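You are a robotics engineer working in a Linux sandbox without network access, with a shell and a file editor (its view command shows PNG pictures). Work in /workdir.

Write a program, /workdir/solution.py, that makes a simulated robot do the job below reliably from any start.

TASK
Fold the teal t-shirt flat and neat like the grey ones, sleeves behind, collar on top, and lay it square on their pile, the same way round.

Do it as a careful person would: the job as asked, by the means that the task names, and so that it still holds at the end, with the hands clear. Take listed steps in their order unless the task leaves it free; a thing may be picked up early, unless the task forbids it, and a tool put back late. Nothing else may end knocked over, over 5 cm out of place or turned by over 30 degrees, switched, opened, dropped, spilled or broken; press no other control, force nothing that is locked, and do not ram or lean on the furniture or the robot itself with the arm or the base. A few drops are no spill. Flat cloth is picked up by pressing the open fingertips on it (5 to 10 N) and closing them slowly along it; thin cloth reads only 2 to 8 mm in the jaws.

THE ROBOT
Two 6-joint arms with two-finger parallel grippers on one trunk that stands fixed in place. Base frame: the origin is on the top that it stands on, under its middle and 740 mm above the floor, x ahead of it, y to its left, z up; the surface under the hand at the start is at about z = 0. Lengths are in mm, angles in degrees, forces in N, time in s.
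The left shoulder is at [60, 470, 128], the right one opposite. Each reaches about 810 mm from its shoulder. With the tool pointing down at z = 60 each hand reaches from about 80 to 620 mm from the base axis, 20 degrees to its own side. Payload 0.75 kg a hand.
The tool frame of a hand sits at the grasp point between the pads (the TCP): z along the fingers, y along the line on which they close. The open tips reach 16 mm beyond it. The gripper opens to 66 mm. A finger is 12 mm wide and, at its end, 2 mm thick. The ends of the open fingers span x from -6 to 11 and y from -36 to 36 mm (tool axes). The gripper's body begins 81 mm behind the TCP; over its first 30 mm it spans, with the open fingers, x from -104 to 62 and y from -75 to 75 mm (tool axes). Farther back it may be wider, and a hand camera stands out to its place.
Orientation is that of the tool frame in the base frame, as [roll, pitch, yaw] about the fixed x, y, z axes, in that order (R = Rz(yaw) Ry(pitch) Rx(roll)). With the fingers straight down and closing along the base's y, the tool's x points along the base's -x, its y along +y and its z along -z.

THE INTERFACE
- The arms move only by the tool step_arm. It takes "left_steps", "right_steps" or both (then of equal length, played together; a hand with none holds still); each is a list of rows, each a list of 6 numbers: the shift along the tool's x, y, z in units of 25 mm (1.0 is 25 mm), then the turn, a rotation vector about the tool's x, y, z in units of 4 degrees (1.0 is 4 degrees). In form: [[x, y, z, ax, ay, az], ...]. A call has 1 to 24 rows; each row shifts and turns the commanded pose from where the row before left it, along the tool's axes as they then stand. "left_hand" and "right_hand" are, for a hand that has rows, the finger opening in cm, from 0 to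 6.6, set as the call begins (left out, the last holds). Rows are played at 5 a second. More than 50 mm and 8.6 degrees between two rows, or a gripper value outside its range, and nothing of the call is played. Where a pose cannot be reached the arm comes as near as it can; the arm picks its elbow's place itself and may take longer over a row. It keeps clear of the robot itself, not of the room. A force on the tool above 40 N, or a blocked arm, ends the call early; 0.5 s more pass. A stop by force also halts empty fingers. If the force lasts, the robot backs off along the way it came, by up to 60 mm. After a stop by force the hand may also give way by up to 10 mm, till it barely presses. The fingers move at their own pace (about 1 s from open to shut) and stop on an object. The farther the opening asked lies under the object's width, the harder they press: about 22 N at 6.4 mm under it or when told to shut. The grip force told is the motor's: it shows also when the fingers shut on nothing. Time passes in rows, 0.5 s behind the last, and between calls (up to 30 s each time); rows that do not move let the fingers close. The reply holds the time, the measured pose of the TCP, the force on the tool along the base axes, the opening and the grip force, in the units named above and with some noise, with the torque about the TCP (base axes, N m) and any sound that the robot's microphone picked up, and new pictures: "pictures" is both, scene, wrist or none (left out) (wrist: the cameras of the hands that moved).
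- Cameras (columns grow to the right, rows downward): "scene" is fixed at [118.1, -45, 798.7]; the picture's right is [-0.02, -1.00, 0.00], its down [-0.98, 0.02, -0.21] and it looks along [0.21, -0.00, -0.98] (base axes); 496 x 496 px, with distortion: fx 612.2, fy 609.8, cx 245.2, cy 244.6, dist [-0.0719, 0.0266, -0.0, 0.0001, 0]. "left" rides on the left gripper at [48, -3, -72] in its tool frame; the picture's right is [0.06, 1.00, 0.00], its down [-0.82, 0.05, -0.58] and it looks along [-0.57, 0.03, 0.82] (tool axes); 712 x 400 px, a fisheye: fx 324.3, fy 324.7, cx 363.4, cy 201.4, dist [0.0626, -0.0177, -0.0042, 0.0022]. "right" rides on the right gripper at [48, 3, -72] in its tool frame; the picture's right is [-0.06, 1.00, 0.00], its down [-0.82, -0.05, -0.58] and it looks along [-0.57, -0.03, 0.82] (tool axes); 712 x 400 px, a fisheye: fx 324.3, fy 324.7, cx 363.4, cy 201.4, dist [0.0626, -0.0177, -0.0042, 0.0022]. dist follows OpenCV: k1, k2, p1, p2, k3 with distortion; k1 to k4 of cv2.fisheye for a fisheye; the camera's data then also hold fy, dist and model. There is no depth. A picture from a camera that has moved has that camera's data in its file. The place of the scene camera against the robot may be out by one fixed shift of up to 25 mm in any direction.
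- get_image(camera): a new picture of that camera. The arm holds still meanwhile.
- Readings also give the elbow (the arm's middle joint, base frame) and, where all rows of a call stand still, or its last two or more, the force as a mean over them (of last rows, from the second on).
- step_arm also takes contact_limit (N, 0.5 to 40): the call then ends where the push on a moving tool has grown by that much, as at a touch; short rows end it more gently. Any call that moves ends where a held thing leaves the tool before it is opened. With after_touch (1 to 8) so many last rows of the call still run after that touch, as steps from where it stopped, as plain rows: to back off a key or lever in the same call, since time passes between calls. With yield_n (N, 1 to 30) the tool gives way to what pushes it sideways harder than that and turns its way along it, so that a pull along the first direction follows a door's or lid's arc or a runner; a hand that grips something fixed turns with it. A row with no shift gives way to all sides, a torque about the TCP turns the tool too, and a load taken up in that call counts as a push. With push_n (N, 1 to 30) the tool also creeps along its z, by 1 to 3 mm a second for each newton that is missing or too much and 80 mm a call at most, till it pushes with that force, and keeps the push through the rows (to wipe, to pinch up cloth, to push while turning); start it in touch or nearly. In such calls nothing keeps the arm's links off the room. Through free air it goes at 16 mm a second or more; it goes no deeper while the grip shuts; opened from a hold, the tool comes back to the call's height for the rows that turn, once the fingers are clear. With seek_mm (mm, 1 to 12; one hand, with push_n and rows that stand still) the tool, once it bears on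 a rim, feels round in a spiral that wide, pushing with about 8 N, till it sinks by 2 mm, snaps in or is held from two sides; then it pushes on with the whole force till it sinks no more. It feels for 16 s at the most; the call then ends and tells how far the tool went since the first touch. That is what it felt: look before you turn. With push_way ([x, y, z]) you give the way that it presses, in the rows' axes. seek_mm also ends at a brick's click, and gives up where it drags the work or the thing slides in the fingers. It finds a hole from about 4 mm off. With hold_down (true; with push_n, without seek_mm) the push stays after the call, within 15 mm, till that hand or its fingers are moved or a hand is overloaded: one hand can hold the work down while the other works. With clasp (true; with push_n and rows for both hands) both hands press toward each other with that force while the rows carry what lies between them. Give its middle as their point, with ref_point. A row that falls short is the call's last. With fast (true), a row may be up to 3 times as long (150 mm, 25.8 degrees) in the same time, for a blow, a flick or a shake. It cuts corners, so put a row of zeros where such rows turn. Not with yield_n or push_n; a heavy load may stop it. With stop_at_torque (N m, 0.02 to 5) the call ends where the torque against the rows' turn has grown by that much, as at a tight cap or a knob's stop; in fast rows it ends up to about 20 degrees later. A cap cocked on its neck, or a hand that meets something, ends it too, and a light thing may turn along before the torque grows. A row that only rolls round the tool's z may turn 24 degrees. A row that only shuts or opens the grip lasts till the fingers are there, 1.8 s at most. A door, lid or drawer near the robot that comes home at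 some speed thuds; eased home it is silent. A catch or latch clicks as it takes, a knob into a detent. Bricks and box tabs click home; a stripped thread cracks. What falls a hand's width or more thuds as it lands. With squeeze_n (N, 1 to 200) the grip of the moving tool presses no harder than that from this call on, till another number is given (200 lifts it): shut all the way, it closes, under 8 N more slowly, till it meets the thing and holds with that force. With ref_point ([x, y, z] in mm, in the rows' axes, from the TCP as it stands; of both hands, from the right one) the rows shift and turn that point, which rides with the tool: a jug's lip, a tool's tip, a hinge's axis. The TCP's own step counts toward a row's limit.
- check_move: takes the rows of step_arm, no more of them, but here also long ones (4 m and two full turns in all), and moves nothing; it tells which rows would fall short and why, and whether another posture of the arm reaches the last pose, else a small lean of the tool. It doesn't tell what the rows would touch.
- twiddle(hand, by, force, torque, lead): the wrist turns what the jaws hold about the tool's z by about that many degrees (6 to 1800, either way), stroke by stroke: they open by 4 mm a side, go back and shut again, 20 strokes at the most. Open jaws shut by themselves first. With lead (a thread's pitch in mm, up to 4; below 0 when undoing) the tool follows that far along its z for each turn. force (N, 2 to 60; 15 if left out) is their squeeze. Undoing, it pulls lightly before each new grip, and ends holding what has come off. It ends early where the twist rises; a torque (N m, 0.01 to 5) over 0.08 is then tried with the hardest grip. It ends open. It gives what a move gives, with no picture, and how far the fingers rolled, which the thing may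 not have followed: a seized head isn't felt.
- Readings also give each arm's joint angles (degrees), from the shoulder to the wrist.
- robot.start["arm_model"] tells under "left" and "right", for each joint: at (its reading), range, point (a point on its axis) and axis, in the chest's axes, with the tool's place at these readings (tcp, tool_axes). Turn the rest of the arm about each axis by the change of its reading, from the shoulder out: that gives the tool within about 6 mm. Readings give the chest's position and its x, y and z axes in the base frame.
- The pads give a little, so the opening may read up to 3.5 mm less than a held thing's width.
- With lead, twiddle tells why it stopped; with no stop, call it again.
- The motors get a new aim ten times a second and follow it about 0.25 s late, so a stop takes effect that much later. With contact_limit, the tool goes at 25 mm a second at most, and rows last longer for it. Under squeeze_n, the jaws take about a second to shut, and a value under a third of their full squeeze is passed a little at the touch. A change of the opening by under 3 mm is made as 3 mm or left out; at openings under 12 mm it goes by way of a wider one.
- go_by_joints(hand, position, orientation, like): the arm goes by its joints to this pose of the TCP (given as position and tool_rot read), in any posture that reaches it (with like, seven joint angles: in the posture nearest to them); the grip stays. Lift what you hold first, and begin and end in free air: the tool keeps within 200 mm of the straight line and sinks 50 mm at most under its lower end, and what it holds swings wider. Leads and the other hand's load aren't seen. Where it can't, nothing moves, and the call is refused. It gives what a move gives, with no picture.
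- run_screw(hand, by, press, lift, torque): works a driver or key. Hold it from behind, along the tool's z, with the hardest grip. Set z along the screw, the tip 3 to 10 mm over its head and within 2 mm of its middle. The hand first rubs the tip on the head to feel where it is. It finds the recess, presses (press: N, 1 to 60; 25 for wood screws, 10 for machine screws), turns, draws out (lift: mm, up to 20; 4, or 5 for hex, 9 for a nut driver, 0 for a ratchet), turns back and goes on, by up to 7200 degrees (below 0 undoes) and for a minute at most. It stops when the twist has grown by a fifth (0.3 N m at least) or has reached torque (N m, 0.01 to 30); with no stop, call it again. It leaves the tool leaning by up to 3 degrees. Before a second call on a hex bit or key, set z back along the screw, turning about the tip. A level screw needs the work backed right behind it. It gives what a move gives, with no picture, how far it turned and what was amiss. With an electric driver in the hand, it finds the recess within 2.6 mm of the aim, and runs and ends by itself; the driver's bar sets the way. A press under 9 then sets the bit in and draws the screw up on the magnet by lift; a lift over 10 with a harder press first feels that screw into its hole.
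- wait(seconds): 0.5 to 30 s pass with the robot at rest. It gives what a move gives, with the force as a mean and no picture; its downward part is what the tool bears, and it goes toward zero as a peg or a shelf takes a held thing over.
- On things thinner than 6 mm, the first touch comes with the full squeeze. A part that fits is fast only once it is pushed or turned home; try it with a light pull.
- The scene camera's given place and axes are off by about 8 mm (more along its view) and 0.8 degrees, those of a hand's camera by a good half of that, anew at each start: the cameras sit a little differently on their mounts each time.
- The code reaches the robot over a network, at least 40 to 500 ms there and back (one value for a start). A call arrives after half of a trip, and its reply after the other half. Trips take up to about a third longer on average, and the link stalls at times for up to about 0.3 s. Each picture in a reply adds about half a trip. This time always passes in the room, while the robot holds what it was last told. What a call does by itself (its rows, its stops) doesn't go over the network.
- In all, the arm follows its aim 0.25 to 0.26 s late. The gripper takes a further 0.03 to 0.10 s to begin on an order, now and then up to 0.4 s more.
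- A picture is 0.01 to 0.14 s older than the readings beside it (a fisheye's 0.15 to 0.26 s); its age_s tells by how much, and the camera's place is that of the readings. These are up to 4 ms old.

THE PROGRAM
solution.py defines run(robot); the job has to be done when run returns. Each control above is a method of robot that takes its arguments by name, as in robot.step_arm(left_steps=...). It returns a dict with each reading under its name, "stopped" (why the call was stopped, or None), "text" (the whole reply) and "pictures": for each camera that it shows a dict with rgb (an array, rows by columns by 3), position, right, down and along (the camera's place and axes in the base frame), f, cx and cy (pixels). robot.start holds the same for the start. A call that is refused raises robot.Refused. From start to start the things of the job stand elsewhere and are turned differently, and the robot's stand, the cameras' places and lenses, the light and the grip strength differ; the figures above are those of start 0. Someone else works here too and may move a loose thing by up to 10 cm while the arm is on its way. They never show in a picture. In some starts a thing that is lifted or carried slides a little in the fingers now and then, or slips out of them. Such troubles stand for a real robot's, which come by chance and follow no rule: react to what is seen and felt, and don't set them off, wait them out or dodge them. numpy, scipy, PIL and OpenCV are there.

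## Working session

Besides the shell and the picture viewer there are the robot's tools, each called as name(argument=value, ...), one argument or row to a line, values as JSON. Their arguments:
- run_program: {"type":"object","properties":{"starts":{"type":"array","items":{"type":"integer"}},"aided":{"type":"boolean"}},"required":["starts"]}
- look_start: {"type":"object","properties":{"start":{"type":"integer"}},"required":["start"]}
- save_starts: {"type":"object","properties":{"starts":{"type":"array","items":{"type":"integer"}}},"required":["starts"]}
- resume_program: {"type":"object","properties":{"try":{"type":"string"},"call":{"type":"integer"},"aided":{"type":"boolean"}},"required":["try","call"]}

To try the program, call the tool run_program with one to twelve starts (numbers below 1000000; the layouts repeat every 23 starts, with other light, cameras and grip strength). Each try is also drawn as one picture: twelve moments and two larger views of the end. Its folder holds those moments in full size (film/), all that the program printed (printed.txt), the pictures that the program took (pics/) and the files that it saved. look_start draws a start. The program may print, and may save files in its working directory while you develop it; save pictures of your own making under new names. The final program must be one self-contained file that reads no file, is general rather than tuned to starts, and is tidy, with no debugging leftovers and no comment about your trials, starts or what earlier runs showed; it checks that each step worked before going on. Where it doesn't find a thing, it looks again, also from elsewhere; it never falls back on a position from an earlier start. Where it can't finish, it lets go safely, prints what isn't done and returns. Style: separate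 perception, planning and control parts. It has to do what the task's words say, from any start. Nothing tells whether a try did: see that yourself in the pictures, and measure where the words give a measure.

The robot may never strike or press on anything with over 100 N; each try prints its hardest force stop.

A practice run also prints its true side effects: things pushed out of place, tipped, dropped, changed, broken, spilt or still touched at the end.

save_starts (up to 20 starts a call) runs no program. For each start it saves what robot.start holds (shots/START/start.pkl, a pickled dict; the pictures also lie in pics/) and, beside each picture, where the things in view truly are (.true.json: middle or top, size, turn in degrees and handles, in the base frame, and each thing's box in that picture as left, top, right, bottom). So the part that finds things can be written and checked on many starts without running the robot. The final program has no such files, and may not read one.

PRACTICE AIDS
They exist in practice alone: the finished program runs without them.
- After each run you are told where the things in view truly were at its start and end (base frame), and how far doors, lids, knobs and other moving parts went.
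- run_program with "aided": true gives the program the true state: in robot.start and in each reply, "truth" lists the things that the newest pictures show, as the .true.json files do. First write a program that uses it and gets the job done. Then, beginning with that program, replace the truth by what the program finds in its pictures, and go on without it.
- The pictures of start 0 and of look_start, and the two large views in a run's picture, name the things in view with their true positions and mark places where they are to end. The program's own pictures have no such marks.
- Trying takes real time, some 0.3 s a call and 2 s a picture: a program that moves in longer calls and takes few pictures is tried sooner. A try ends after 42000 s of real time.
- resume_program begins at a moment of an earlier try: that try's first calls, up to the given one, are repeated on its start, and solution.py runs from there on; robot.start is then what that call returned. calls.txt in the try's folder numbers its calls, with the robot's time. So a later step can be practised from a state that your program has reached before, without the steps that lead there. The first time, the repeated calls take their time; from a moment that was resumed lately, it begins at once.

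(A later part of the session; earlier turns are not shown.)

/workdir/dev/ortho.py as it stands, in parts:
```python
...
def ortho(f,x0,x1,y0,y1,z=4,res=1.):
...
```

run_program(
  starts=[13],
  aided=true,
)

```text
start 13: the program crashed; ended at 16 s after 8 calls; force stops 0; side effects: teal tee is still touched; picture: runs/028_start13/film.png
truly, at the start (base frame, mm): teal t-shirt middle [319.0, -33.0, 2.0], its own corners (two of the hem, then the upper outer ends) [[577.0, -217.0, 2.0], [580.0, 147.0, 3.0], [194.0, 242.0, 3.0], [190.0, -306.0, 3.0]], the middle of its top edge [95.0, -31.0, 2.0], 100% lying open; folded grey t-shirt middle [430.0, 408.0, 31.0], turned 91.0 degrees; folded grey t-shirt middle [422.0, 403.0, 10.0], turned 89.0 degrees
truly, at the end (base frame, mm): teal t-shirt middle [347.0, -104.0, 257.0], its own corners (two of the hem, then the upper outer ends) [[494.0, 110.0, 116.0], [457.0, 128.0, 333.0], [248.0, -203.0, 232.0], [330.0, -232.0, 32.0]], the middle of its top edge [234.0, -283.0, 292.0], 17% lying open
.] F=[1. 2. 2.] gap=26.0 gf=0.1
[4] settle t=8.5 rt=5 stop=None
    l tip=[560.  68.   4.] e=[-1.  0. -5.] F=[-4.  4.  0.] gap=26.0 gf=0.3
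    r tip=[126.  72.   9.] e=[-2. -1. -0.] F=[-0.  2.  2.] gap=26.0 gf=0.1
[5] press t=9.8 rt=15 stop=None
    l tip=[564.  64.   3.] e=[ 3. -3. -6.] F=[-6.  5.  6.] gap=25.8 gf=0.1
    r tip=[126.  74.   7.] e=[-2.  1. -2.] F=[ 0.  2. 12.] gap=25.8 gf=0.0
[6] close t=11.4 rt=32 stop=None
    l tip=[565.  64.   3.] e=[ 3. -3. -6.] F=[-2.  2.  5.] gap=2.8 gf=27.4
    r tip=[127.  75.   7.] e=[-1.  2. -2.] F=[ 0.  3. 12.] gap=2.0 gf=27.0
[7] lift t=12.4 rt=42 stop=None
    l tip=[562.  58.  33.] e=[  2.   5. -27.] F=[ 6. -5. -1.] gap=2.8 gf=27.2
    r tip=[129.  53.  37.] e=[  1.  -4. -23.] F=[ 0.  7. -1.] gap=2.0 gf=26.9
   TRUTH {'centre': [320, -35, 5], 'top_z': 41, 'own_corners': [[577, -210, 2], [581, 113, 2], [192, 206, 2], [188, -294, 3]], 'lies_open': 0.94, 'neck': [98, -17, 2]}
[8] lift t=15.8 rt=70 stop=None
    l tip=[467.  97. 387.] e=[-83. -33. -10.] F=[ 1. -1.  1.] gap=2.2 gf=27.0
    r tip=[ 245. -266.  399.] e=[-303.   37.    2.] F=[ 0.  1. -2.] gap=1.7 gf=26.5
   TEXT left hand out of reach, approached as far as the arm can: row 14 (row 14: the arm is stretched; short by 25.0 mm and 6.0 degrees)
Traceback (most recent call last):
  File "solution.py", line 266, in run
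    t=b.truth(c1(b,b.truth(robot.start))) or {'neck':[255,-330,0],'own_corners':[[437,153,0]]}
              ~~^^^^^^^^^^^^^^^^^^^^^^^^
  File "solution.py", line 248, in c1
    tseq(b,'lift',[P((330,c[1]-70),ang+20,220),P((350,Y),60,390,-15,0),P((470,Y),90,405,-35,-10),P((555,Y),90,400,-40,-10)],step=40,hold=2,pictures='both')
    ~~~~^^^^^^^^^^^^^^^^^^^^^^^^^^^^^^^^^^^^^^^^^^^^^^^^^^^^^^^^^^^^^^^^^^^^^^^^^^^^^^^^^^^^^^^^^^^^^^^^^^^^^^^^^^^^^^^^^^^^^^^^^^^^^^^^^^^^^^^^^^^^^^^^^^^
  File "solution.py", line 232, in tseq
    track(b); return seq(b,tag,L_,**k)
                     ~~~^^^^^^^^^^^^^^
  File "solution.py", line 150, in seq
    r=b.go(tag,left=[x[0] for x in L_],right=[x[1] for x in L_],**k); b.truth(r); return r
  File "solution.py", line 84, in go
    return s.play(P,tag,**k)
           ~~~~~~^^^^^^^^^^^
  File "solution.py", line 64, in play
    raise RuntimeError('call ended early')
RuntimeError: call ended early
```

```bash
cd /workdir && cat > dev/sc.sh <<'E'
#!/bin/bash
# sc.sh RUN count x0 x1 y0 y1 z res : ortho views of the last scene pictures
R=$(ls -d /workdir/runs/$1_*); N=$(ls $R/pics | grep scene.png | tail -$2 | sed "s/^/$1:/; s/.png//"); shift; shift; python3 /workdir/dev/ortho.py "$@" $N
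E
chmod +x dev/sc.sh; dev/sc.sh 028 6 80 600 -420 260 8 1.0
```

```text
(no output)
```

View /workdir/tmp/o.png

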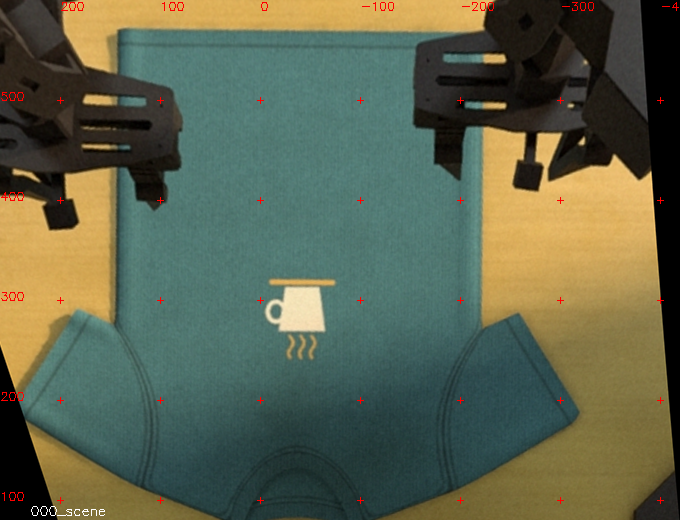

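```bash
cd /workdir; ls; cat dev/lib.py; cat dev/ops.py
```

```text
dev
pics
runs
shots
solution.py
start0
tmp
tools_m.py
import time, pickle
import numpy as np, cv2
from scipy.spatial.transform import Rotation as Rot, Slerp
from PIL import Image

HANDS=('left','right')
def rpy(a): return Rot.from_euler('xyz',a,degrees=True).as_matrix()
def rz(d): return Rot.from_euler('z',d,degrees=True).as_matrix()
DOWN=np.diag([-1.,1.,-1.])
def tool(yaw=0.,pitch=0.,roll=0.):
    """yaw about base z; pitch>0: fingers point toward the yawed +x; roll>0: fingers point toward yawed +y"""
    return rz(yaw)@Rot.from_euler('x',roll,degrees=True).as_matrix()@Rot.from_euler('y',-pitch,degrees=True).as_matrix()@DOWN
def A(*a): return np.array(a,float)

class Bot:
    def __init__(s,robot,cmd=None):
        s.r=robot; s.last=robot.start; s.n=0; s.t0=time.time()
        s.cmd={h:s.meas(h) for h in HANDS}
        s.log={}
        import glob
        if s.last['clock']==0:
            for h in HANDS: s.cmd[h]=(s.cmd[h][0],tool(0))
        else:
            for f in sorted(glob.glob('/workdir/runs/*/cmds.pkl')):
                d=pickle.load(open(f,'rb'))
                if s.key() in d: s.cmd=d[s.key()]; print('cmd from',f)
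    def key(s): return (s.last['clock'],tuple(s.last['left_position']),tuple(s.last['right_position']))
    def save(s):
        s.log[s.key()]=dict(s.cmd); pickle.dump(s.log,open('cmds.pkl','wb'))
    def meas(s,h): return np.array(s.last[h+'_position'],float), rpy(s.last[h+'_tool_rot'])
    def show(s,tag):
        o=f"[{s.n}] {tag} t={s.last['clock']} rt={time.time()-s.t0:.0f} stop={s.last['stopped']}"
        for h in HANDS:
            p,R=s.meas(h); cp,cR=s.cmd[h]
            o+=f"\n    {h[0]} tip={np.round(p+16*R[:,2])} e={np.round(p-cp)} F={np.round(s.last[h+'_force'])} gap={s.last[h+'_finger_gap']} gf={s.last[h+'_gripper_force']}"
        print(o,flush=True)
    def call(s,name,tag='',**k):
        r=getattr(s.r,name)(**k); s.n+=1
        if 'left_position' in r or 'right_position' in r: s.last={**s.last,**r}
        s.save()
        if tag is not None: s.show(tag or name)
        for ln in r.get('text','').split('\n'):
            if not ln.startswith(('left_','right_','clock','chest','left joints','right joints')) and name!='get_image': print('   TEXT',ln[:300])
        return r
    def rows(s,h,poses):
        p,R=s.cmd[h]; out=[]
        for q,Q in poses:
            out.append([*(R.T@(q-p)/25),*(Rot.from_matrix(R.T@Q).as_rotvec(degrees=True)/4)]); p,R=q,Q
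        s.cmd[h]=(np.array(p,float),R)
        return [[float(v) for v in r] for r in out]
    def play(s,paths,tag='',**k):
        n=len(next(iter(paths.values())))
        paths={h:[reachable(h,*x) for x in pp] for h,pp in paths.items()}
        paths=s.path(paths,48,8.4); n=len(next(iter(paths.values())))
        for h,pp in paths.items():
            q=np.array([joints(h,*x) for x in pp])
            if np.abs(q[:,5]).max()>172 or q[:,4].max()>124 or np.abs(q[:,3]).max()>172: print('   JOINT WARN',h,q.min(0).round(),q.max(0).round())
        for i in range(0,n,24):
            kk=dict(k)
            if i+24<n: kk.pop('pictures',None)
            for h,pp in paths.items(): kk[h+'_steps']=s.rows(h,pp[i:i+24])
            r=s.call('step_arm',tag,**kk)
            if r['stopped'] or 'out of reach' in r['text'] or 'short by' in r['text']:
                raise RuntimeError('call ended early')
        return r
    def path(s,ways,step=40.,turn=8.):
        """ways: hand -> list of (p,R); same count for both"""
        cur={h:s.cmd[h] for h in ways}; out={h:[] for h in ways}
        for i in range(len(next(iter(ways.values())))):
            n=1; tg={}
            for h in ways:
                q,Q=ways[h][i]; q=cur[h][0] if q is None else np.array(q,float); Q=cur[h][1] if Q is None else Q
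                tg[h]=(q,Q)
                n=max(n,int(np.ceil(np.linalg.norm(q-cur[h][0])/step)),int(np.ceil(np.degrees(Rot.from_matrix(cur[h][1].T@Q).magnitude())/turn)))
            for h in ways:
                p,R=cur[h]; q,Q=tg[h]; rv=Rot.from_matrix(R.T@Q).as_rotvec()
                out[h]+=[(p+(q-p)*j/n,R@Rot.from_rotvec(rv*j/n).as_matrix()) for j in range(1,n+1)]
                cur[h]=tg[h]
        return out
    def go(s,tag='',left=None,right=None,step=40.,turn=8.,hold=0,**k):
        ways={h:(w if isinstance(w,list) else [w]) for h,w in (('left',left),('right',right)) if w is not None}
        P=s.path(ways,step,turn)
        for h in P: P[h]+=[P[h][-1]]*hold
        return s.play(P,tag,**k)
    def still(s,hands,n,tag='',**k):
        return s.play({h:[s.cmd[h]]*n for h in hands},tag,**k)
    def pic(s,cam):
        r=s.call('get_image',None,camera=cam); return r['pictures'][cam]
    def sync(s,h): s.cmd[h]=s.meas(h)
    def settle(s,tg,tag='settle',n=1,**k):
        """shift the command by the measured error; the tracked command is then the target"""
        for _ in range(n):
            for h,(q,Q) in tg.items():
                s.cmd[h]=(s.meas(h)[0],s.cmd[h][1])
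            r=s.go(tag,**{h:(q,Q) for h,(q,Q) in tg.items()},step=15,**k)
        return r
    def pinch(s,tg,gap=3.0,force=6,zt=4.,pics=None,slow=False):
        """tg: hand -> (xy of the tips, R)"""
        hs=list(tg)
        at=lambda h,z:(A(*tg[h][0][:2],z)-16*tg[h][1][:,2],tg[h][1])
        s.go('over',**{h:at(h,zt+50) for h in hs},**{h+'_hand':gap for h in hs})
        s.go('low',**{h:at(h,zt+12) for h in hs},step=15)
        s.settle({h:at(h,zt+5) for h in hs})
        k={'pictures':pics} if pics else {}
        s.still(hs,4,'press',push_n=force,**k)
        r=s.still(hs,3,'close',**({'push_n':force} if slow else {}),**{h+'_hand':0 for h in hs})
        for h in hs: s.cmd[h]=(s.meas(h)[0]+7*s.cmd[h][1][:,2],s.cmd[h][1])
        s.save()
        return r
    def tip(s,h):
        p,R=s.meas(h); return p+16*R[:,2]
    def truth(s,r=None):
        for t in (r or s.last).get('truth',[]):
            if t['name'].startswith('teal'):
                print('   TRUTH',str({k:v for k,v in t.items() if k not in('name','box','corners')}).replace('.0,',',').replace('.0]',']')); return t
def T(xyz,R): return (np.array(xyz,float)-16*R[:,2],R)
def unit(v): return np.array(v,float)/np.linalg.norm(v)
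def shirt_frame(t):
    c=np.array(t['own_corners'],float)[:,:2]; hem=(c[0]+c[1])/2; n=np.array(t['neck'],float)[:2]
    a=unit(hem-n); return n,a,A(-a[1],a[0]),np.linalg.norm(hem-n),np.degrees(np.arctan2(a[1],a[0]))

SH={'left':A(60,470,128),'right':A(60,-470,128)}
def reachable(h,p,R,lim=590.):
    tip=p+16*R[:,2]; d=tip-SH[h]; ax=unit([d[1],-d[0],0])
    def ok(a):
        Q=Rot.from_rotvec(ax*a).as_matrix()@R
        return np.linalg.norm(tip-216*Q[:,2]-SH[h])<=lim+.01 and joints(h,tip-16*Q[:,2],Q)[4]<=116.01
    if ok(0): return p,R
    hi=.1
    while not ok(hi) and hi<1.7: hi+=.1
    if hi>=1.7: print('   UNREACHABLE',h,tip)
    lo=hi-.1
    for _ in range(8):
        m=(lo+hi)/2; lo,hi=(lo,m) if ok(m) else (m,hi)
    Q=Rot.from_rotvec(ax*hi).as_matrix()@R
    return tip-16*Q[:,2],Q
def joints(h,p,R):
    w=p-200*R[:,2]-SH[h]; az=np.arctan2(w[1],w[0]); d=np.linalg.norm(w); L1,L2,off=306.,300.,np.radians(11.2)
    a=np.arccos(np.clip((L1*L1+d*d-L2*L2)/(2*L1*d),-1,1)); e=np.pi-np.arccos(np.clip((L1*L1+L2*L2-d*d)/(2*L1*L2),-1,1))
    up=np.arctan2(np.hypot(w[0],w[1]),w[2])-a
    F=Rot.from_euler('ZY',[az,up+e]).as_matrix()
    j5,j6,j7=Rot.from_matrix(F.T@R).as_euler('ZYZ')
    sg=-1 if h=='left' else 1
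    return np.degrees([sg*az,up-off,e+off,sg*j5,j6,sg*j7])
def pair(c,ang,z,D,pl=0,pr=0,roll=0):
    """left hand at +D/2 along ang, right at -D/2; closing across; roll>0 points the fingers to the left of ang"""
    d=A(np.cos(np.radians(ang)),np.sin(np.radians(ang)))
    return T([*(c+d*D/2),z],tool(ang-180,pl,-roll)),T([*(c-d*D/2),z],tool(ang,pr,roll))
def seq(b,tag,L_,**k):
    r=b.go(tag,left=[x[0] for x in L_],right=[x[1] for x in L_],**k); b.truth(r); return r
def across(c,ang,z,D,pl=0,pr=0,lean=0):
    """hands either side of an axis ang (collar->hem); closing along the axis; lean>0: fingers point toward the collar; pl, pr>0: fingers point inward"""
    n=A(-np.sin(np.radians(ang)),np.cos(np.radians(ang)))
    return T([*(c+n*D/2),z],tool(ang-90,pl,-lean)),T([*(c-n*D/2),z],tool(ang-90,-pr,-lean))
def e2(a): return A(np.cos(np.radians(a)),np.sin(np.radians(a)))
def tow(g0,h0,g1,h1,L=200.,n=24,k=.35):
    a0=g0-L*e2(h0); a1=g1-L*e2(h1); d=np.linalg.norm(a1-a0)*k
    c=[a0,a0+d*e2(h0),a1-d*e2(h1),a1]; out=[]
    for t in np.linspace(0,1,400):
        p=(1-t)**3*c[0]+3*t*(1-t)**2*c[1]+3*t*t*(1-t)*c[2]+t**3*c[3]
        v=(1-t)**2*(c[1]-c[0])+2*t*(1-t)*(c[2]-c[1])+t*t*(c[3]-c[2])
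        out.append([*(p+L*unit(v)),np.degrees(np.arctan2(v[1],v[0]))])
    out=np.array(out); s=np.r_[0,np.cumsum(np.linalg.norm(np.diff(out[:,:2],axis=0),axis=1))]
    return np.array([np.interp(np.linspace(0,s[-1],n+1),s,out[:,i]) for i in range(3)]).T
def look(h,target,dist,az,el):
    """pose whose hand camera looks at target from azimuth az (direction of view) and elevation el"""
    R=tool(az,90-el-35); return (np.array(target)-dist*(R@unit([-.57,0,.82]))-R@A(48,0,-72),R)

def sym(c,ang,z,D,inward=0,lean=0):
    """hands either side of an axis ang, closing along it, cameras outside/inside mirrored; lean>0: fingers point along +ang"""
    n=e2(ang+90)
    return T([*(c+n*D/2),z],tool(ang-90,inward,lean)),T([*(c-n*D/2),z],tool(ang+90,inward,-lean))
def need(h,xy,az,z=4.,lim=588.):
    """smallest pitch about the closing axis with which the hand reaches xy"""
    for p in range(0,61):
        if np.linalg.norm(A(*xy,z)-216*tool(az,p)[:,2]-SH[h])<=lim: return p
    return 60
def spin(axis,deg): return Rot.from_rotvec(A(*axis[:2],0)/np.linalg.norm(axis[:2])*np.radians(deg)).as_matrix()
PARK=dict(left=T([240,400,200],tool(-45)),right=T([200,-450,330],tool(45)))
def g1(b,t,y=-140):
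    n,a,l,L,yaw=shirt_frame(t)
    ps=n+a*32+l*110; ph=n+a*(L-20)+l*97
    D=np.linalg.norm(ph-ps)-2; ang0=np.degrees(np.arctan2(*(ph-ps)[::-1]))
    pl=need('left',ph,yaw-10); pr=-10; print('pitch',pl,pr)
    def P(c,ang,z,pl,pr,twl=0,twr=0,lean=0):
        d=e2(ang)*D/2
        return T([*(c+d),z],tool(ang+twl,pl,lean)),T([*(c-d),z],tool(ang+twr,pr,lean))
    b.go('pre',left=T([*(ph-A(60,-30)),130],tool(yaw-10,pl)),right=T([*(ps+A(40,-80)),130],tool(yaw+10,pr)))
    b.pinch({'left':(ph,tool(yaw-10,pl)),'right':(ps,tool(yaw+10,pr))},gap=2.6)
    c=(ps+ph)/2
    seq(b,'lift',[P(c-l*15,ang0,40,pl,pr,-10,10),P(A(330,c[1]-70),ang0+20,200,10,0,-10,0),P(A(290,-80),60,350,0,0,-25,0),P(A(230,y),90,410,-10,10,-30,0)],step=40)
    seq(b,'near',[P(A(85,y),90,400,-10,10,-30,0)],step=25,hold=2,pictures='both')
    seq(b,'lay1',[P(A(85,y),90,370,-10,10,-30,0),P(A(285,y),90,180,-10,0,0,0,20)],step=25)
    seq(b,'lay2',[P(A(450,y),90,32,-25,0,0,0,20),P(A(487,y),89.5,12,-25,0,0,0,20)],step=25,pictures='both')
    b.still(HANDS,2,'open',left_hand=2.6,right_hand=2.6)
    return seq(b,'up',[P(A(490,y),90,60,-25,0,0,0,15),(PARK['left'],PARK['right'])],pictures='scene')
def fold2(b,t):
    c=np.array(t['own_corners'],float)[:,:2]; hc,tip=c[0],c[3]; neck=A(*t['neck'][:2])
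    ang=89.; a=e2(ang); m=e2(ang+90)
    cd=unit(0.875*a-0.48*m); sd=unit(0.48*a+0.875*m); md=unit(0.48*a-0.875*m)
    G={'left':(hc-22*a-5*m,m),'right':(tip+24*cd-1*sd,sd)}
    az={h:np.degrees(np.arctan2(*G[h][1][::-1])) for h in HANDS}
    def R(h,lean,tw=0): return spin(a,lean)@(tool(az[h]+90+tw) if h=='left' else tool(az[h]-90+tw))
    b.pinch({h:(G[h][0],R(h,0)) for h in HANDS},gap=3.4,pics='both')
    fold={'right':neck+122*m,'left':neck+100*m}
    ways={h:[] for h in HANDS}
    for ph in np.linspace(0,np.pi,13)[1:]:
        for h in HANDS:
            g=G[h][0]; r_=(g-fold[h])@m; k=ph/np.pi
            ways[h].append(T([*(g+m*(r_*(np.cos(ph)-1)+14*k)),4+(13 if h=='right' else 10)*k+.8*r_*np.sin(ph)],R(h,30*k,50*k if h=='right' else 0)))
    r=b.go('fold2',**ways,step=20,pictures='both'); b.truth(r)
    b.still(HANDS,2,'open',left_hand=1.6,right_hand=1.6)
    tips={h:b.cmd[h][0]+16*b.cmd[h][1][:,2] for h in HANDS}
    r=b.go('sweep',left=T(tips['left']+A(*(-25*m),0),R('left',10)),right=T(tips['right']+A(*(55*md),0),R('right',10,50)),step=10,pictures='both'); b.truth(r)
    up={h:(b.cmd[h][0]+A(0,0,60),None) for h in HANDS}
    r=b.go('up',left=[up['left'],PARK['left']],right=[up['right'],PARK['right']],pictures='both'); b.truth(r); return r
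def az(v): return np.degrees(np.arctan2(v[1],v[0]))
def flipway(edge,n,fwd,org,m,z1,lean=30,follow=.7,bite=24,over=0,arc=.8,N=12,z0=4):
    """edge pinch (inward normal n, tool forward fwd) carried over the line through org; m points to the flap"""
    g=edge+n*bite; r=(g-org)@m; out=[]; m3=A(*m,0); Z=A(0,0,1); a3=np.cross(m3,Z)
    for ph in np.linspace(0,np.pi,N+1)[1:]:
        k=ph/np.pi; F=Rot.from_rotvec(a3*ph).as_matrix(); e=F@A(*fwd,0)
        R=tool(az(e),follow*np.degrees(np.arcsin(e[2])))
        n1=Rot.from_rotvec(a3*np.pi).as_matrix()@A(*n,0); f1=Rot.from_rotvec(a3*np.pi).as_matrix()@A(*fwd,0)
        side=np.sign(np.cross(f1,n1)[2]); R=R@Rot.from_euler('x',-side*lean*k,degrees=True).as_matrix()
        p=g+m*(r*(np.cos(ph)-1)-over*k)-n*(bite-7)*(1-k)**2
        out.append(T([*p,z0+(z1-z0)*k+arc*r*np.sin(ph)],R))
    return out,n1[:2]
def track(b,hands=HANDS):
    for h in hands: b.cmd[h]=(b.meas(h)[0],b.cmd[h][1])
def tseq(b,tag,L_,**k):
    track(b); return seq(b,tag,L_,**k)
```

```bash
cd /workdir; cat dev/ops2.py; cat dev/e20.py; cat dev/b.sh; ls dev; ls runs 2>/dev/null | tail -40
```

```text
PK=dict(left=T([260,400,200],tool(-60)),right=T([220,-470,300],tool(45)))
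def line(c,ang,z,D,pl=0,pr=0,lean=0,kr=1):
    """left at +D/2 along ang; pl>0, pr>0: fingers toward +ang; lean>0: fingers toward ang+90"""
    d=e2(ang)*D/2; c=A(*c)
    return T([*(c+d),z],tool(ang-180,-pl,-lean)),T([*(c-d),z],tool(ang,pr,lean*kr))
def c1(b,t,X=180,Y=-85):
    n,a,l,L,yaw=shirt_frame(t)
    ps=n+a*32+l*104; ph=n+a*(L-18)+l*102
    D=np.linalg.norm(ph-ps); ang=az(ph-ps); c=(ps+ph)/2
    pl=need('left',ph,ang); pr=0
    P=lambda c,an,z,lean=0,p=pl:line(c,an,z,D,p,pr,lean,.4)
    L_,R_=P(c,ang,130)
    b.go('pre',left=[T([400,230,200],tool(-90)),L_],right=[T([250,-100,200],tool(0)),R_])
    b.pinch({'left':(ph,L_[1]),'right':(ps,R_[1])},gap=2.6)
    tseq(b,'lift',[P(c-l*15,ang,60)],step=30)
    tseq(b,'lift',[P((330,c[1]-70),ang+20,220),P((350,Y),60,390,-15,0),P((470,Y),90,405,-35,-10),P((555,Y),90,400,-40,-10)],step=40,hold=2,pictures='both')
    tseq(b,'lay1',[P((505,Y),90,335,-40,-10),P((X+185,Y),90,180,-30)],step=30,pictures='both')
    tseq(b,'lay2',[P((X+75,Y),90,75,-25),P((X+15,Y),90,24,-22),P((X,Y),90,16,-22)],step=20,pictures='both')
    b.still(HANDS,2,'open',left_hand=2.2,right_hand=2.2)
    return seq(b,'up',[P((X-20,Y),90,50,-22),(PK['left'],PK['right'])],pictures='scene')
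def c2(b,n,yaw,L=483):
    a=e2(yaw); l=e2(yaw+90)
    ps=n+a*32-l*104; ph=n+a*(L-18)-l*102; D=np.linalg.norm(ph-ps); c=(ps+ph)/2
    P=lambda d,z,lean=0:line(c+l*d,yaw,z,D,0,0,lean)
    L_,R_=P(0,0)
    b.pinch({'left':(ph,L_[1]),'right':(ps,R_[1])},gap=2.6)
    tseq(b,'lift',[P(20,45)],step=25)
    tseq(b,'lift',[P(100,115,15),P(175,190,25)],step=25,hold=2,pictures='both')
    tseq(b,'lay',[P(160,160,30),P(90,90,35),P(25,25,35),P(10,15,35)],step=18,pictures='both')
    b.still(HANDS,2,'open',left_hand=2.2,right_hand=2.2)
    return seq(b,'up',[P(-15,50,35),(PK['left'],PK['right'])],pictures='scene')
def run(robot):
    b=Bot(robot)
    t=b.truth(c1(b,b.truth(robot.start))) or {'neck':[255,-330,0],'own_corners':[[437,153,0]]}
    n=A(*t['neck'][:2]); h=A(*t['own_corners'][0][:2])
    c2(b,n,az(h-n)+np.degrees(np.arctan2(182,483)))
#!/bin/bash
cd /workdir; cat dev/lib.py dev/ops.py dev/ops2.py dev/$1.py > solution.py; shift; python3 dev/dry.py "$@" 2>&1 | tail -40
all.sh
b.sh
dry.py
e1.py
e10.py
e11.py
e12.py
e13.py
e14.py
e15.py
e16.py
e17.py
e18.py
e19.py
e2.py
e20.py
e3.py
e4.py
e5.py
e6.py
e7.py
e8.py
e9.py
last.sh
lib.py
mont.py
ops.py
ops2.py
ortho.py
sc.sh
trip.sh
v.sh
002_start1
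004_start13
005_start13
006_start13
007_start13
008_start13
009_start13
010_start13
011_start13
012_start13
013_start13
014_start13
015_start13
016_start13
017_start13
018_start13
019_start13
020_start13
021_start13
022_start13
023_start13
024_start13
025_start13
026_start13
027_start13
028_start13
```

View /workdir/start0/pics/000_scene.png

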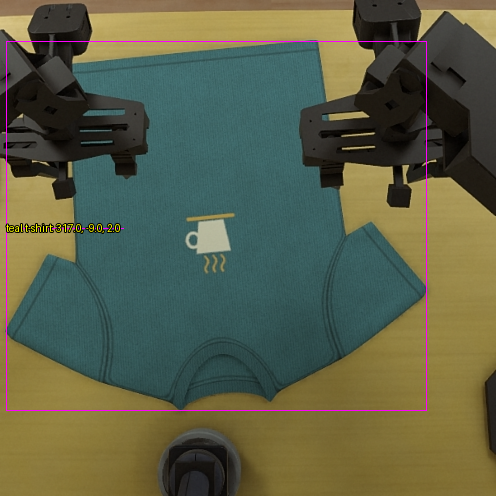

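```bash
cd /workdir; cat runs/028_start13/calls.txt | cut -c1-200; cat runs/028_start13/printed.txt | cut -c1-250 | tail -60; cat dev/dry.py; cat shots/13/pics/000_scene.true.json; ls runs/028_start13 runs/028_start13/film
```

```text
1 5.4 s step_arm
2 6.3 s step_arm
3 7.7 s step_arm
4 8.5 s step_arm
5 9.8 s step_arm
6 11.4 s step_arm
7 12.4 s step_arm
8 15.8 s step_arm
   TRUTH {'centre': [319, -33, 2], 'top_z': 8, 'own_corners': [[577, -217, 2], [580, 147, 3], [194, 242, 3], [190, -306, 3]], 'lies_open': 1, 'neck': [95, -31, 2]}
[1] pre t=5.4 rt=2 stop=None
    l tip=[559.  69. 128.] e=[-2.  2. -2.] F=[-4.  5. -1.] gap=66.1 gf=0.0
    r tip=[127.  70. 129.] e=[-1. -3. -1.] F=[-0. -8. -2.] gap=66.1 gf=0.1
[2] over t=6.3 rt=3 stop=None
    l tip=[558.  67.  56.] e=[-3. -0.  2.] F=[-3.  2.  1.] gap=26.0 gf=0.1
    r tip=[126.  70.  51.] e=[-2. -2. -3.] F=[1. 4. 0.] gap=26.0 gf=0.0
[3] low t=7.7 rt=4 stop=None
    l tip=[558.  66.  21.] e=[-3. -1.  5.] F=[-1.  0.  2.] gap=26.0 gf=0.1
    r tip=[126.  72.  20.] e=[-2. -1.  4.] F=[1. 2. 2.] gap=26.0 gf=0.1
[4] settle t=8.5 rt=5 stop=None
    l tip=[560.  68.   4.] e=[-1.  0. -5.] F=[-4.  4.  0.] gap=26.0 gf=0.3
    r tip=[126.  72.   9.] e=[-2. -1. -0.] F=[-0.  2.  2.] gap=26.0 gf=0.1
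[5] press t=9.8 rt=15 stop=None
    l tip=[564.  64.   3.] e=[ 3. -3. -6.] F=[-6.  5.  6.] gap=25.8 gf=0.1
    r tip=[126.  74.   7.] e=[-2.  1. -2.] F=[ 0.  2. 12.] gap=25.8 gf=0.0
[6] close t=11.4 rt=32 stop=None
    l tip=[565.  64.   3.] e=[ 3. -3. -6.] F=[-2.  2.  5.] gap=2.8 gf=27.4
    r tip=[127.  75.   7.] e=[-1.  2. -2.] F=[ 0.  3. 12.] gap=2.0 gf=27.0
[7] lift t=12.4 rt=42 stop=None
    l tip=[562.  58.  33.] e=[  2.   5. -27.] F=[ 6. -5. -1.] gap=2.8 gf=27.2
    r tip=[129.  53.  37.] e=[  1.  -4. -23.] F=[ 0.  7. -1.] gap=2.0 gf=26.9
   TRUTH {'centre': [320, -35, 5], 'top_z': 41, 'own_corners': [[577, -210, 2], [581, 113, 2], [192, 206, 2], [188, -294, 3]], 'lies_open': 0.94, 'neck': [98, -17, 2]}
[8] lift t=15.8 rt=70 stop=None
    l tip=[467.  97. 387.] e=[-83. -33. -10.] F=[ 1. -1.  1.] gap=2.2 gf=27.0
    r tip=[ 245. -266.  399.] e=[-303.   37.    2.] F=[ 0.  1. -2.] gap=1.7 gf=26.5
   TEXT left hand out of reach, approached as far as the arm can: row 14 (row 14: the arm is stretched; short by 25.0 mm and 6.0 degrees)
Traceback (most recent call last):
  File "solution.py", line 266, in run
    t=b.truth(c1(b,b.truth(robot.start))) or {'neck':[255,-330,0],'own_corners':[[437,153,0]]}
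              ~~^^^^^^^^^^^^^^^^^^^^^^^^
  File "solution.py", line 248, in c1
    tseq(b,'lift',[P((330,c[1]-70),ang+20,220),P((350,Y),60,390,-15,0),P((470,Y),90,405,-35,-10),P((555,Y),90,400,-40,-10)],step=40,hold=2,pictures='both')
    ~~~~^^^^^^^^^^^^^^^^^^^^^^^^^^^^^^^^^^^^^^^^^^^^^^^^^^^^^^^^^^^^^^^^^^^^^^^^^^^^^^^^^^^^^^^^^^^^^^^^^^^^^^^^^^^^^^^^^^^^^^^^^^^^^^^^^^^^^^^^^^^^^^^^^^^
  File "solution.py", line 232, in tseq
    track(b); return seq(b,tag,L_,**k)
                     ~~~^^^^^^^^^^^^^^
  File "solution.py", line 150, in seq
    r=b.go(tag,left=[x[0] for x in L_],right=[x[1] for x in L_],**k); b.truth(r); return r
  File "solution.py", line 84, in go
    return s.play(P,tag,**k)
           ~~~~~~^^^^^^^^^^^
  File "solution.py", line 64, in play
    raise RuntimeError('call ended early')
RuntimeError: call ended early
"""kinematic dry run: python3 dry.py [run call]"""
import sys, json, pickle, glob, numpy as np
ns={}; exec(open('/workdir/solution.py').read(),ns)
Rot=ns['Rot']
import os; os.chdir('/workdir/tmp')
BODY=np.array([[62,75,-81],[62,-75,-81],[-40,75,-81],[-40,-75,-81],[-104,25,-81],[-104,-25,-81],[-130,25,-120],[-130,-25,-120]])
def pole(h,p,R):
    B=p+np.vstack([BODY,[[0,35,16],[0,-35,16],[0,75,-111],[0,-75,-111]]])@R.T; d=(np.hypot(B[:,0],B[:,1])-np.where(B[:,2]<70,55,25)).min()
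    w=(p-200*R[:,2])[:2]; S=ns['SH'][h][:2]; t=np.linspace(0,1,30)[:,None]
    return min(d,np.linalg.norm(np.vstack([S+(w-S)*t,w+((p-90*R[:,2])[:2]-w)*t]),axis=1).min()-65)
class Fake:
    def __init__(s,start=13):
        s.start=pickle.load(open(f'/workdir/shots/{start}/start.pkl','rb'))
        s.start['truth']=json.load(open(f'/workdir/shots/{start}/pics/000_left.true.json'))['things']
        s.p={h:(np.array(s.start[h+'_position']),ns['tool'](0)) for h in('left','right')}; s.t=0
        if len(sys.argv)>1:
            d=pickle.load(open(glob.glob(f'/workdir/runs/{sys.argv[1]}_*/cmds.pkl')[0],'rb'))
            ks=list(d); k=ks[int(sys.argv[2])-1] if int(sys.argv[2])>0 else ks[-1]
            s.p=dict(d[k]); s.start.update(s.reply()); s.start.update(clock=k[0],left_position=list(k[1]),right_position=list(k[2]))
    def reply(s):
        r=dict(s.start); r['clock']=round(s.t,1); r['text']='clock'; r.pop('truth',None)
        for h,(p,R) in s.p.items(): r[h+'_position']=list(p.round(1)); r[h+'_tool_rot']=list(Rot.from_matrix(R).as_euler('xyz',degrees=True))
        return r
    def step_arm(s,**k):
        n=0;o=''
        for h in s.p:
            p,R=s.p[h]; Q=[]; cl=999; po=999
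            for row in k.get(h+'_steps',[]):
                row=np.array(row); assert np.linalg.norm(row[:3])<=2.001 and np.linalg.norm(row[3:])<=2.15,row
                p=p+R@row[:3]*25; R=R@Rot.from_rotvec(row[3:]*4,degrees=True).as_matrix(); Q.append(ns['joints'](h,p,R)); cl=min(cl,(p+BODY@R.T)[:,2].min()); po=min(po,pole(h,p,R))
            s.p[h]=(p,R); n=max(n,len(Q))
            if Q: o+=f" {h[0]} j5 {np.abs(Q)[:,3].max():.0f} j6 {np.max(Q,0)[4]:.0f} j7 {np.min(Q,0)[5]:.0f}..{np.max(Q,0)[5]:.0f} el {np.max(Q,0)[2]:.0f} tilt {np.degrees(np.arccos(min(1,-R[2,2]))):.0f} clear {cl:.0f} pole {po:.0f}"
        s.t+=n*.2+.6; print(f'DRY n={n}',o); return s.reply()
    def get_image(s,**k): return s.reply()
    def wait(s,**k): return s.reply()
ns['Bot'].show=lambda s,t:print(t,end=' ^\n') if 0 else None
ns['run'](Fake())
{"time_s": 0.0, "things": [{"name": "teal t-shirt", "centre": [319.0, -33.0, 2.0], "corners": [[577.0, -217.0, 2.0], [580.0, 147.0, 3.0], [194.0, 242.0, 3.0], [190.0, -306.0, 3.0]], "top_z": 8.0, "own_corners": [[577.0, -217.0, 2.0], [580.0, 147.0, 3.0], [194.0, 242.0, 3.0], [190.0, -306.0, 3.0]], "lies_open": 1.0, "neck": [95.0, -31.0, 2.0], "box": [-3, 72, 425, 455]}, {"name": "folded grey t-shirt", "centre": [430.0, 408.0, 31.0], "size": [215.0, 244.0, 21.0], "yaw": 91.0, "tilt": 0, "foot_top_z": [21.0, 41.0], "box": [-10, 142, -4, 170]}, {"name": "folded grey t-shirt", "centre": [422.0, 403.0, 10.0], "size": [215.0, 244.0, 21.0], "yaw": 89.0, "tilt": 0, "foot_top_z": [-2.0, 22.0], "box": [-10, 136, 9, 201]}]}runs/028_start13:
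calls.txt
cmds.pkl
film
film.png
pics
printed.txt
solution.py

runs/028_start13/film:
00_0s.png
01_0s.png
02_5s.png
03_5s.png
04_5s.png
05_5s.png
06_11s.png
07_11s.png
08_11s.png
09_11s.png
10_16s.png
11_16s.png
```

```bash
cd /workdir; python3 - <<'E'
import pickle,json,numpy as np
s=pickle.load(open('shots/13/start.pkl','rb'))
print(s.keys())
print(json.dumps(s['arm_model'],indent=0)[:2500].replace('\n',' '))
print(s['text'])
E
cat tools_m.py | head -40; nproc
```

```text
dict_keys(['stopped', 'text', 'clock', 'left_position', 'left_tool_rot', 'left_force', 'left_moment', 'left_finger_gap', 'left_gripper_force', 'left_joint angles', 'left_elbow', 'right_position', 'right_tool_rot', 'right_force', 'right_moment', 'right_finger_gap', 'right_gripper_force', 'right_joint angles', 'right_elbow', 'chest position', 'chest axes', 'pictures', 'arm_model'])
{ "left": { "at": [ 53.39, 22.94, 0.0, 62.42, -0.02, 95.52, 52.98 ], "range": [ [ -175.0, 175.0 ], [ -104.0, 70.0 ], [ 0.0, 0.0 ], [ 2.0, 178.0 ], [ -175.0, 175.0 ], [ -105.0, 126.0 ], [ -175.0, 175.0 ] ], "point": [ [ 60.0, 470.0, -48.0 ], [ 60.0, 470.0, 0.0 ], [ 60.0, 470.0, 0.0 ], [ 162.4, 332.1, 253.1 ], [ 281.3, 172.1, 269.3 ], [ 340.7, 92.1, 277.3 ], [ 339.8, 93.4, 172.6 ] ], "axis": [ [ 0.0, 0.0, -1.0 ], [ 0.8028, 0.5963, 0.0 ], [ 0.0, 0.0, 0.0 ], [ 0.8028, 0.5963, 0.0 ], [ -0.5944, 0.8001, -0.0808 ], [ 0.8027, 0.5963, 0.0004 ], [ 0.0089, -0.0127, 0.9999 ] ], "slides": [ false, false, false, false, false, false, false ], "tcp": [ 339.0, 94.6, 77.6 ], "tool_axes": [ [ -0.9999, 0.0064, 0.0082 ], [ 0.0065, 0.9999, 0.0126 ], [ -0.0081, 0.0127, -0.9999 ] ] }, "right": { "at": [ 41.15, 8.72, 0.0, 83.22, -0.01, 89.1, 40.79 ], "range": [ [ -175.0, 175.0 ], [ -104.0, 70.0 ], [ 0.0, 0.0 ], [ 2.0, 178.0 ], [ -175.0, 175.0 ], [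 -105.0, 126.0 ], [ -175.0, 175.0 ] ], "point": [ [ 60.0, -470.0, -48.0 ], [ 60.0, -470.0, 0.0 ], [ 60.0, -470.0, 0.0 ], [ 138.6, -401.3, 287.5 ], [ 289.1, -269.8, 280.7 ], [ 364.3, -204.0, 277.4 ], [ 362.9, -205.3, 172.6 ] ], "axis": [ [ 0.0, 0.0, 1.0 ], [ -0.658, 0.753, 0.0 ], [ 0.0, 0.0, 0.0 ], [ -0.658, 0.753, 0.0 ], [ 0.7526, 0.6576, -0.0339 ], [ -0.658, 0.753, -0.0002 ], [ -0.0136, -0.0122, -0.9998 ] ], "slides": [ false, false, false, false, false, false, false ], "tcp": [ 361.7, -206.5, 77.6 ], "tool_axes": [ [ -0.9999, -0.0053, 0.0129 ], [ -0.0055, 0.9999, -0.0121 ], [ -0.0128, -0.0122, -0.9998 ] ] } }
clock: 0.0
left_position: [339.4, 94.5, 205.7]
left_tool_rot: [179.3, -0.5, 179.6]
left_force: [0.2, 0.6, -0.4]
left_moment: [0.02, 0.01, 0.0]
left_finger_gap: 66.1
left_gripper_force: 0.1
left_joint angles: [53.4, 22.9, 0.0, 62.4, 0.0, 95.5, 53.0]
left_elbow: [163.1, 331.9, 381.1]
right_position: [361.8, -206.6, 205.6]
right_tool_rot: [-179.3, -0.7, -179.7]
right_force: [0.1, 1.0, 0.0]
right_moment: [0.0, 0.01, -0.03]
right_finger_gap: 66.1
right_gripper_force: 0.2
right_joint angles: [41.1, 8.7, 0.0, 83.2, 0.0, 89.1, 40.8]
right_elbow: [138.0, -400.9, 415.8]
chest position: [-0.1, -0.1, 127.9]
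chest axes: [[1.0, -0.0002, 0.0], [0.0002, 1.0, 0.0], [0.0, 0.0, 1.0]]
import pickle, json, glob, numpy as np, cv2
from PIL import Image
for s in range(26):
    th={}
    for c in ['scene','left','right']:
        for t in json.load(open(f'shots/{s}/pics/000_{c}.true.json'))['things']:
            th[(t['name'],tuple(t['centre']))]=t
    d=pickle.load(open(f'shots/{s}/start.pkl','rb'))
    print('START',s,'scene',d['pictures']['scene']['position'],d['pictures']['scene']['along'], d['pictures']['scene']['f'],d['arm_model']['left']['point'][1],d['arm_model']['right']['point'][1],d['left_position'],d['right_position'])
    for k,t in th.items():
        t.pop('box',None);t.pop('own_corners',None)
        print('   ',t)
for g in range(3):
    rows=[]
    for s in range(g*8,g*8+8):
        d=pickle.load(open(f'shots/{s}/start.pkl','rb'))
        p=d['pictures']
        a=cv2.resize(p['scene']['rgb'],(250,250),interpolation=cv2.INTER_AREA)
        b=cv2.resize(p['left']['rgb'][::-1,::-1],(445,250),interpolation=cv2.INTER_AREA)
        c=cv2.resize(p['right']['rgb'][::-1,::-1],(445,250),interpolation=cv2.INTER_AREA)
        r=np.ascontiguousarray(np.hstack([b,a,c])); cv2.putText(r,str(s),(5,25),0,1,(255,0,0),2)
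        rows.append(r)
    Image.fromarray(np.vstack(rows)).save(f'tmp/m{g}.png')
2
```

```bash
cd /workdir; cat > tmp/chk.py <<'E'
import sys,pickle,json,numpy as np
src=open('/workdir/runs/028_start13/solution.py').read()
ns={}; exec(src,ns)
A,line,reachable,SH,joints=[ns[k] for k in('A','line','reachable','SH','joints')]
Rot=ns['Rot']
d=pickle.load(open('/workdir/runs/028_start13/cmds.pkl','rb'))
for k,v in d.items(): print(k, {h:(v[h][0].round(),Rot.from_matrix(v[h][1]).as_euler('xyz',degrees=True).round(1)) for h in v})
E
python3 tmp/chk.py
```

```text
(5.4, (551.5, 70.0, 142.6), (126.8, 70.2, 144.8)) {'left': (array([554.,  68., 144.]), array([175.1, -27.5,   1.3])), 'right': (array([128.,  73., 146.]), array([180. ,   0. , 179.3]))}
(6.3, (552.0, 67.4, 71.2), (126.0, 70.4, 66.8)) {'left': (array([555.,  67.,  69.]), array([179.1, -23.1,  -0.4])), 'right': (array([128.,  73.,  70.]), array([180. ,   0. , 179.3]))}
(7.7, (552.5, 66.6, 35.8), (125.8, 72.0, 35.5)) {'left': (array([555.,  67.,  31.]), array([180. , -22. ,  -0.7])), 'right': (array([128.,  73.,  32.]), array([180. ,   0. , 179.3]))}
(8.5, (554.3, 67.6, 19.3), (125.7, 72.0, 24.9)) {'left': (array([555.,  67.,  24.]), array([180. , -22. ,  -0.7])), 'right': (array([128.,  73.,  25.]), array([180. ,   0. , 179.3]))}
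(9.8, (558.1, 64.0, 18.2), (126.1, 73.9, 22.9)) {'left': (array([555.,  67.,  24.]), array([180. , -22. ,  -0.7])), 'right': (array([128.,  73.,  25.]), array([180. ,   0. , 179.3]))}
(11.4, (558.8, 63.9, 18.3), (127.2, 75.2, 23.0)) {'left': (array([561.,  64.,  12.]), array([180. , -22. ,  -0.7])), 'right': (array([127.,  75.,  16.]), array([180. ,   0. , 179.3]))}
(12.4, (556.0, 58.2, 47.2), (128.9, 53.9, 52.9)) {'left': (array([554.,  53.,  74.]), array([176.8, -25.5,   0.5])), 'right': (array([128.,  58.,  76.]), array([180. ,   0. , 179.3]))}
(15.8, (459.4, 102.5, 399.6), (242.0, -266.1, 415.0)) {'left': (array([543., 136., 409.]), array([127.5,  13.7,  81.3])), 'right': (array([ 545., -304.,  413.]), array([-142.4,    7.1,  -88.6]))}
```

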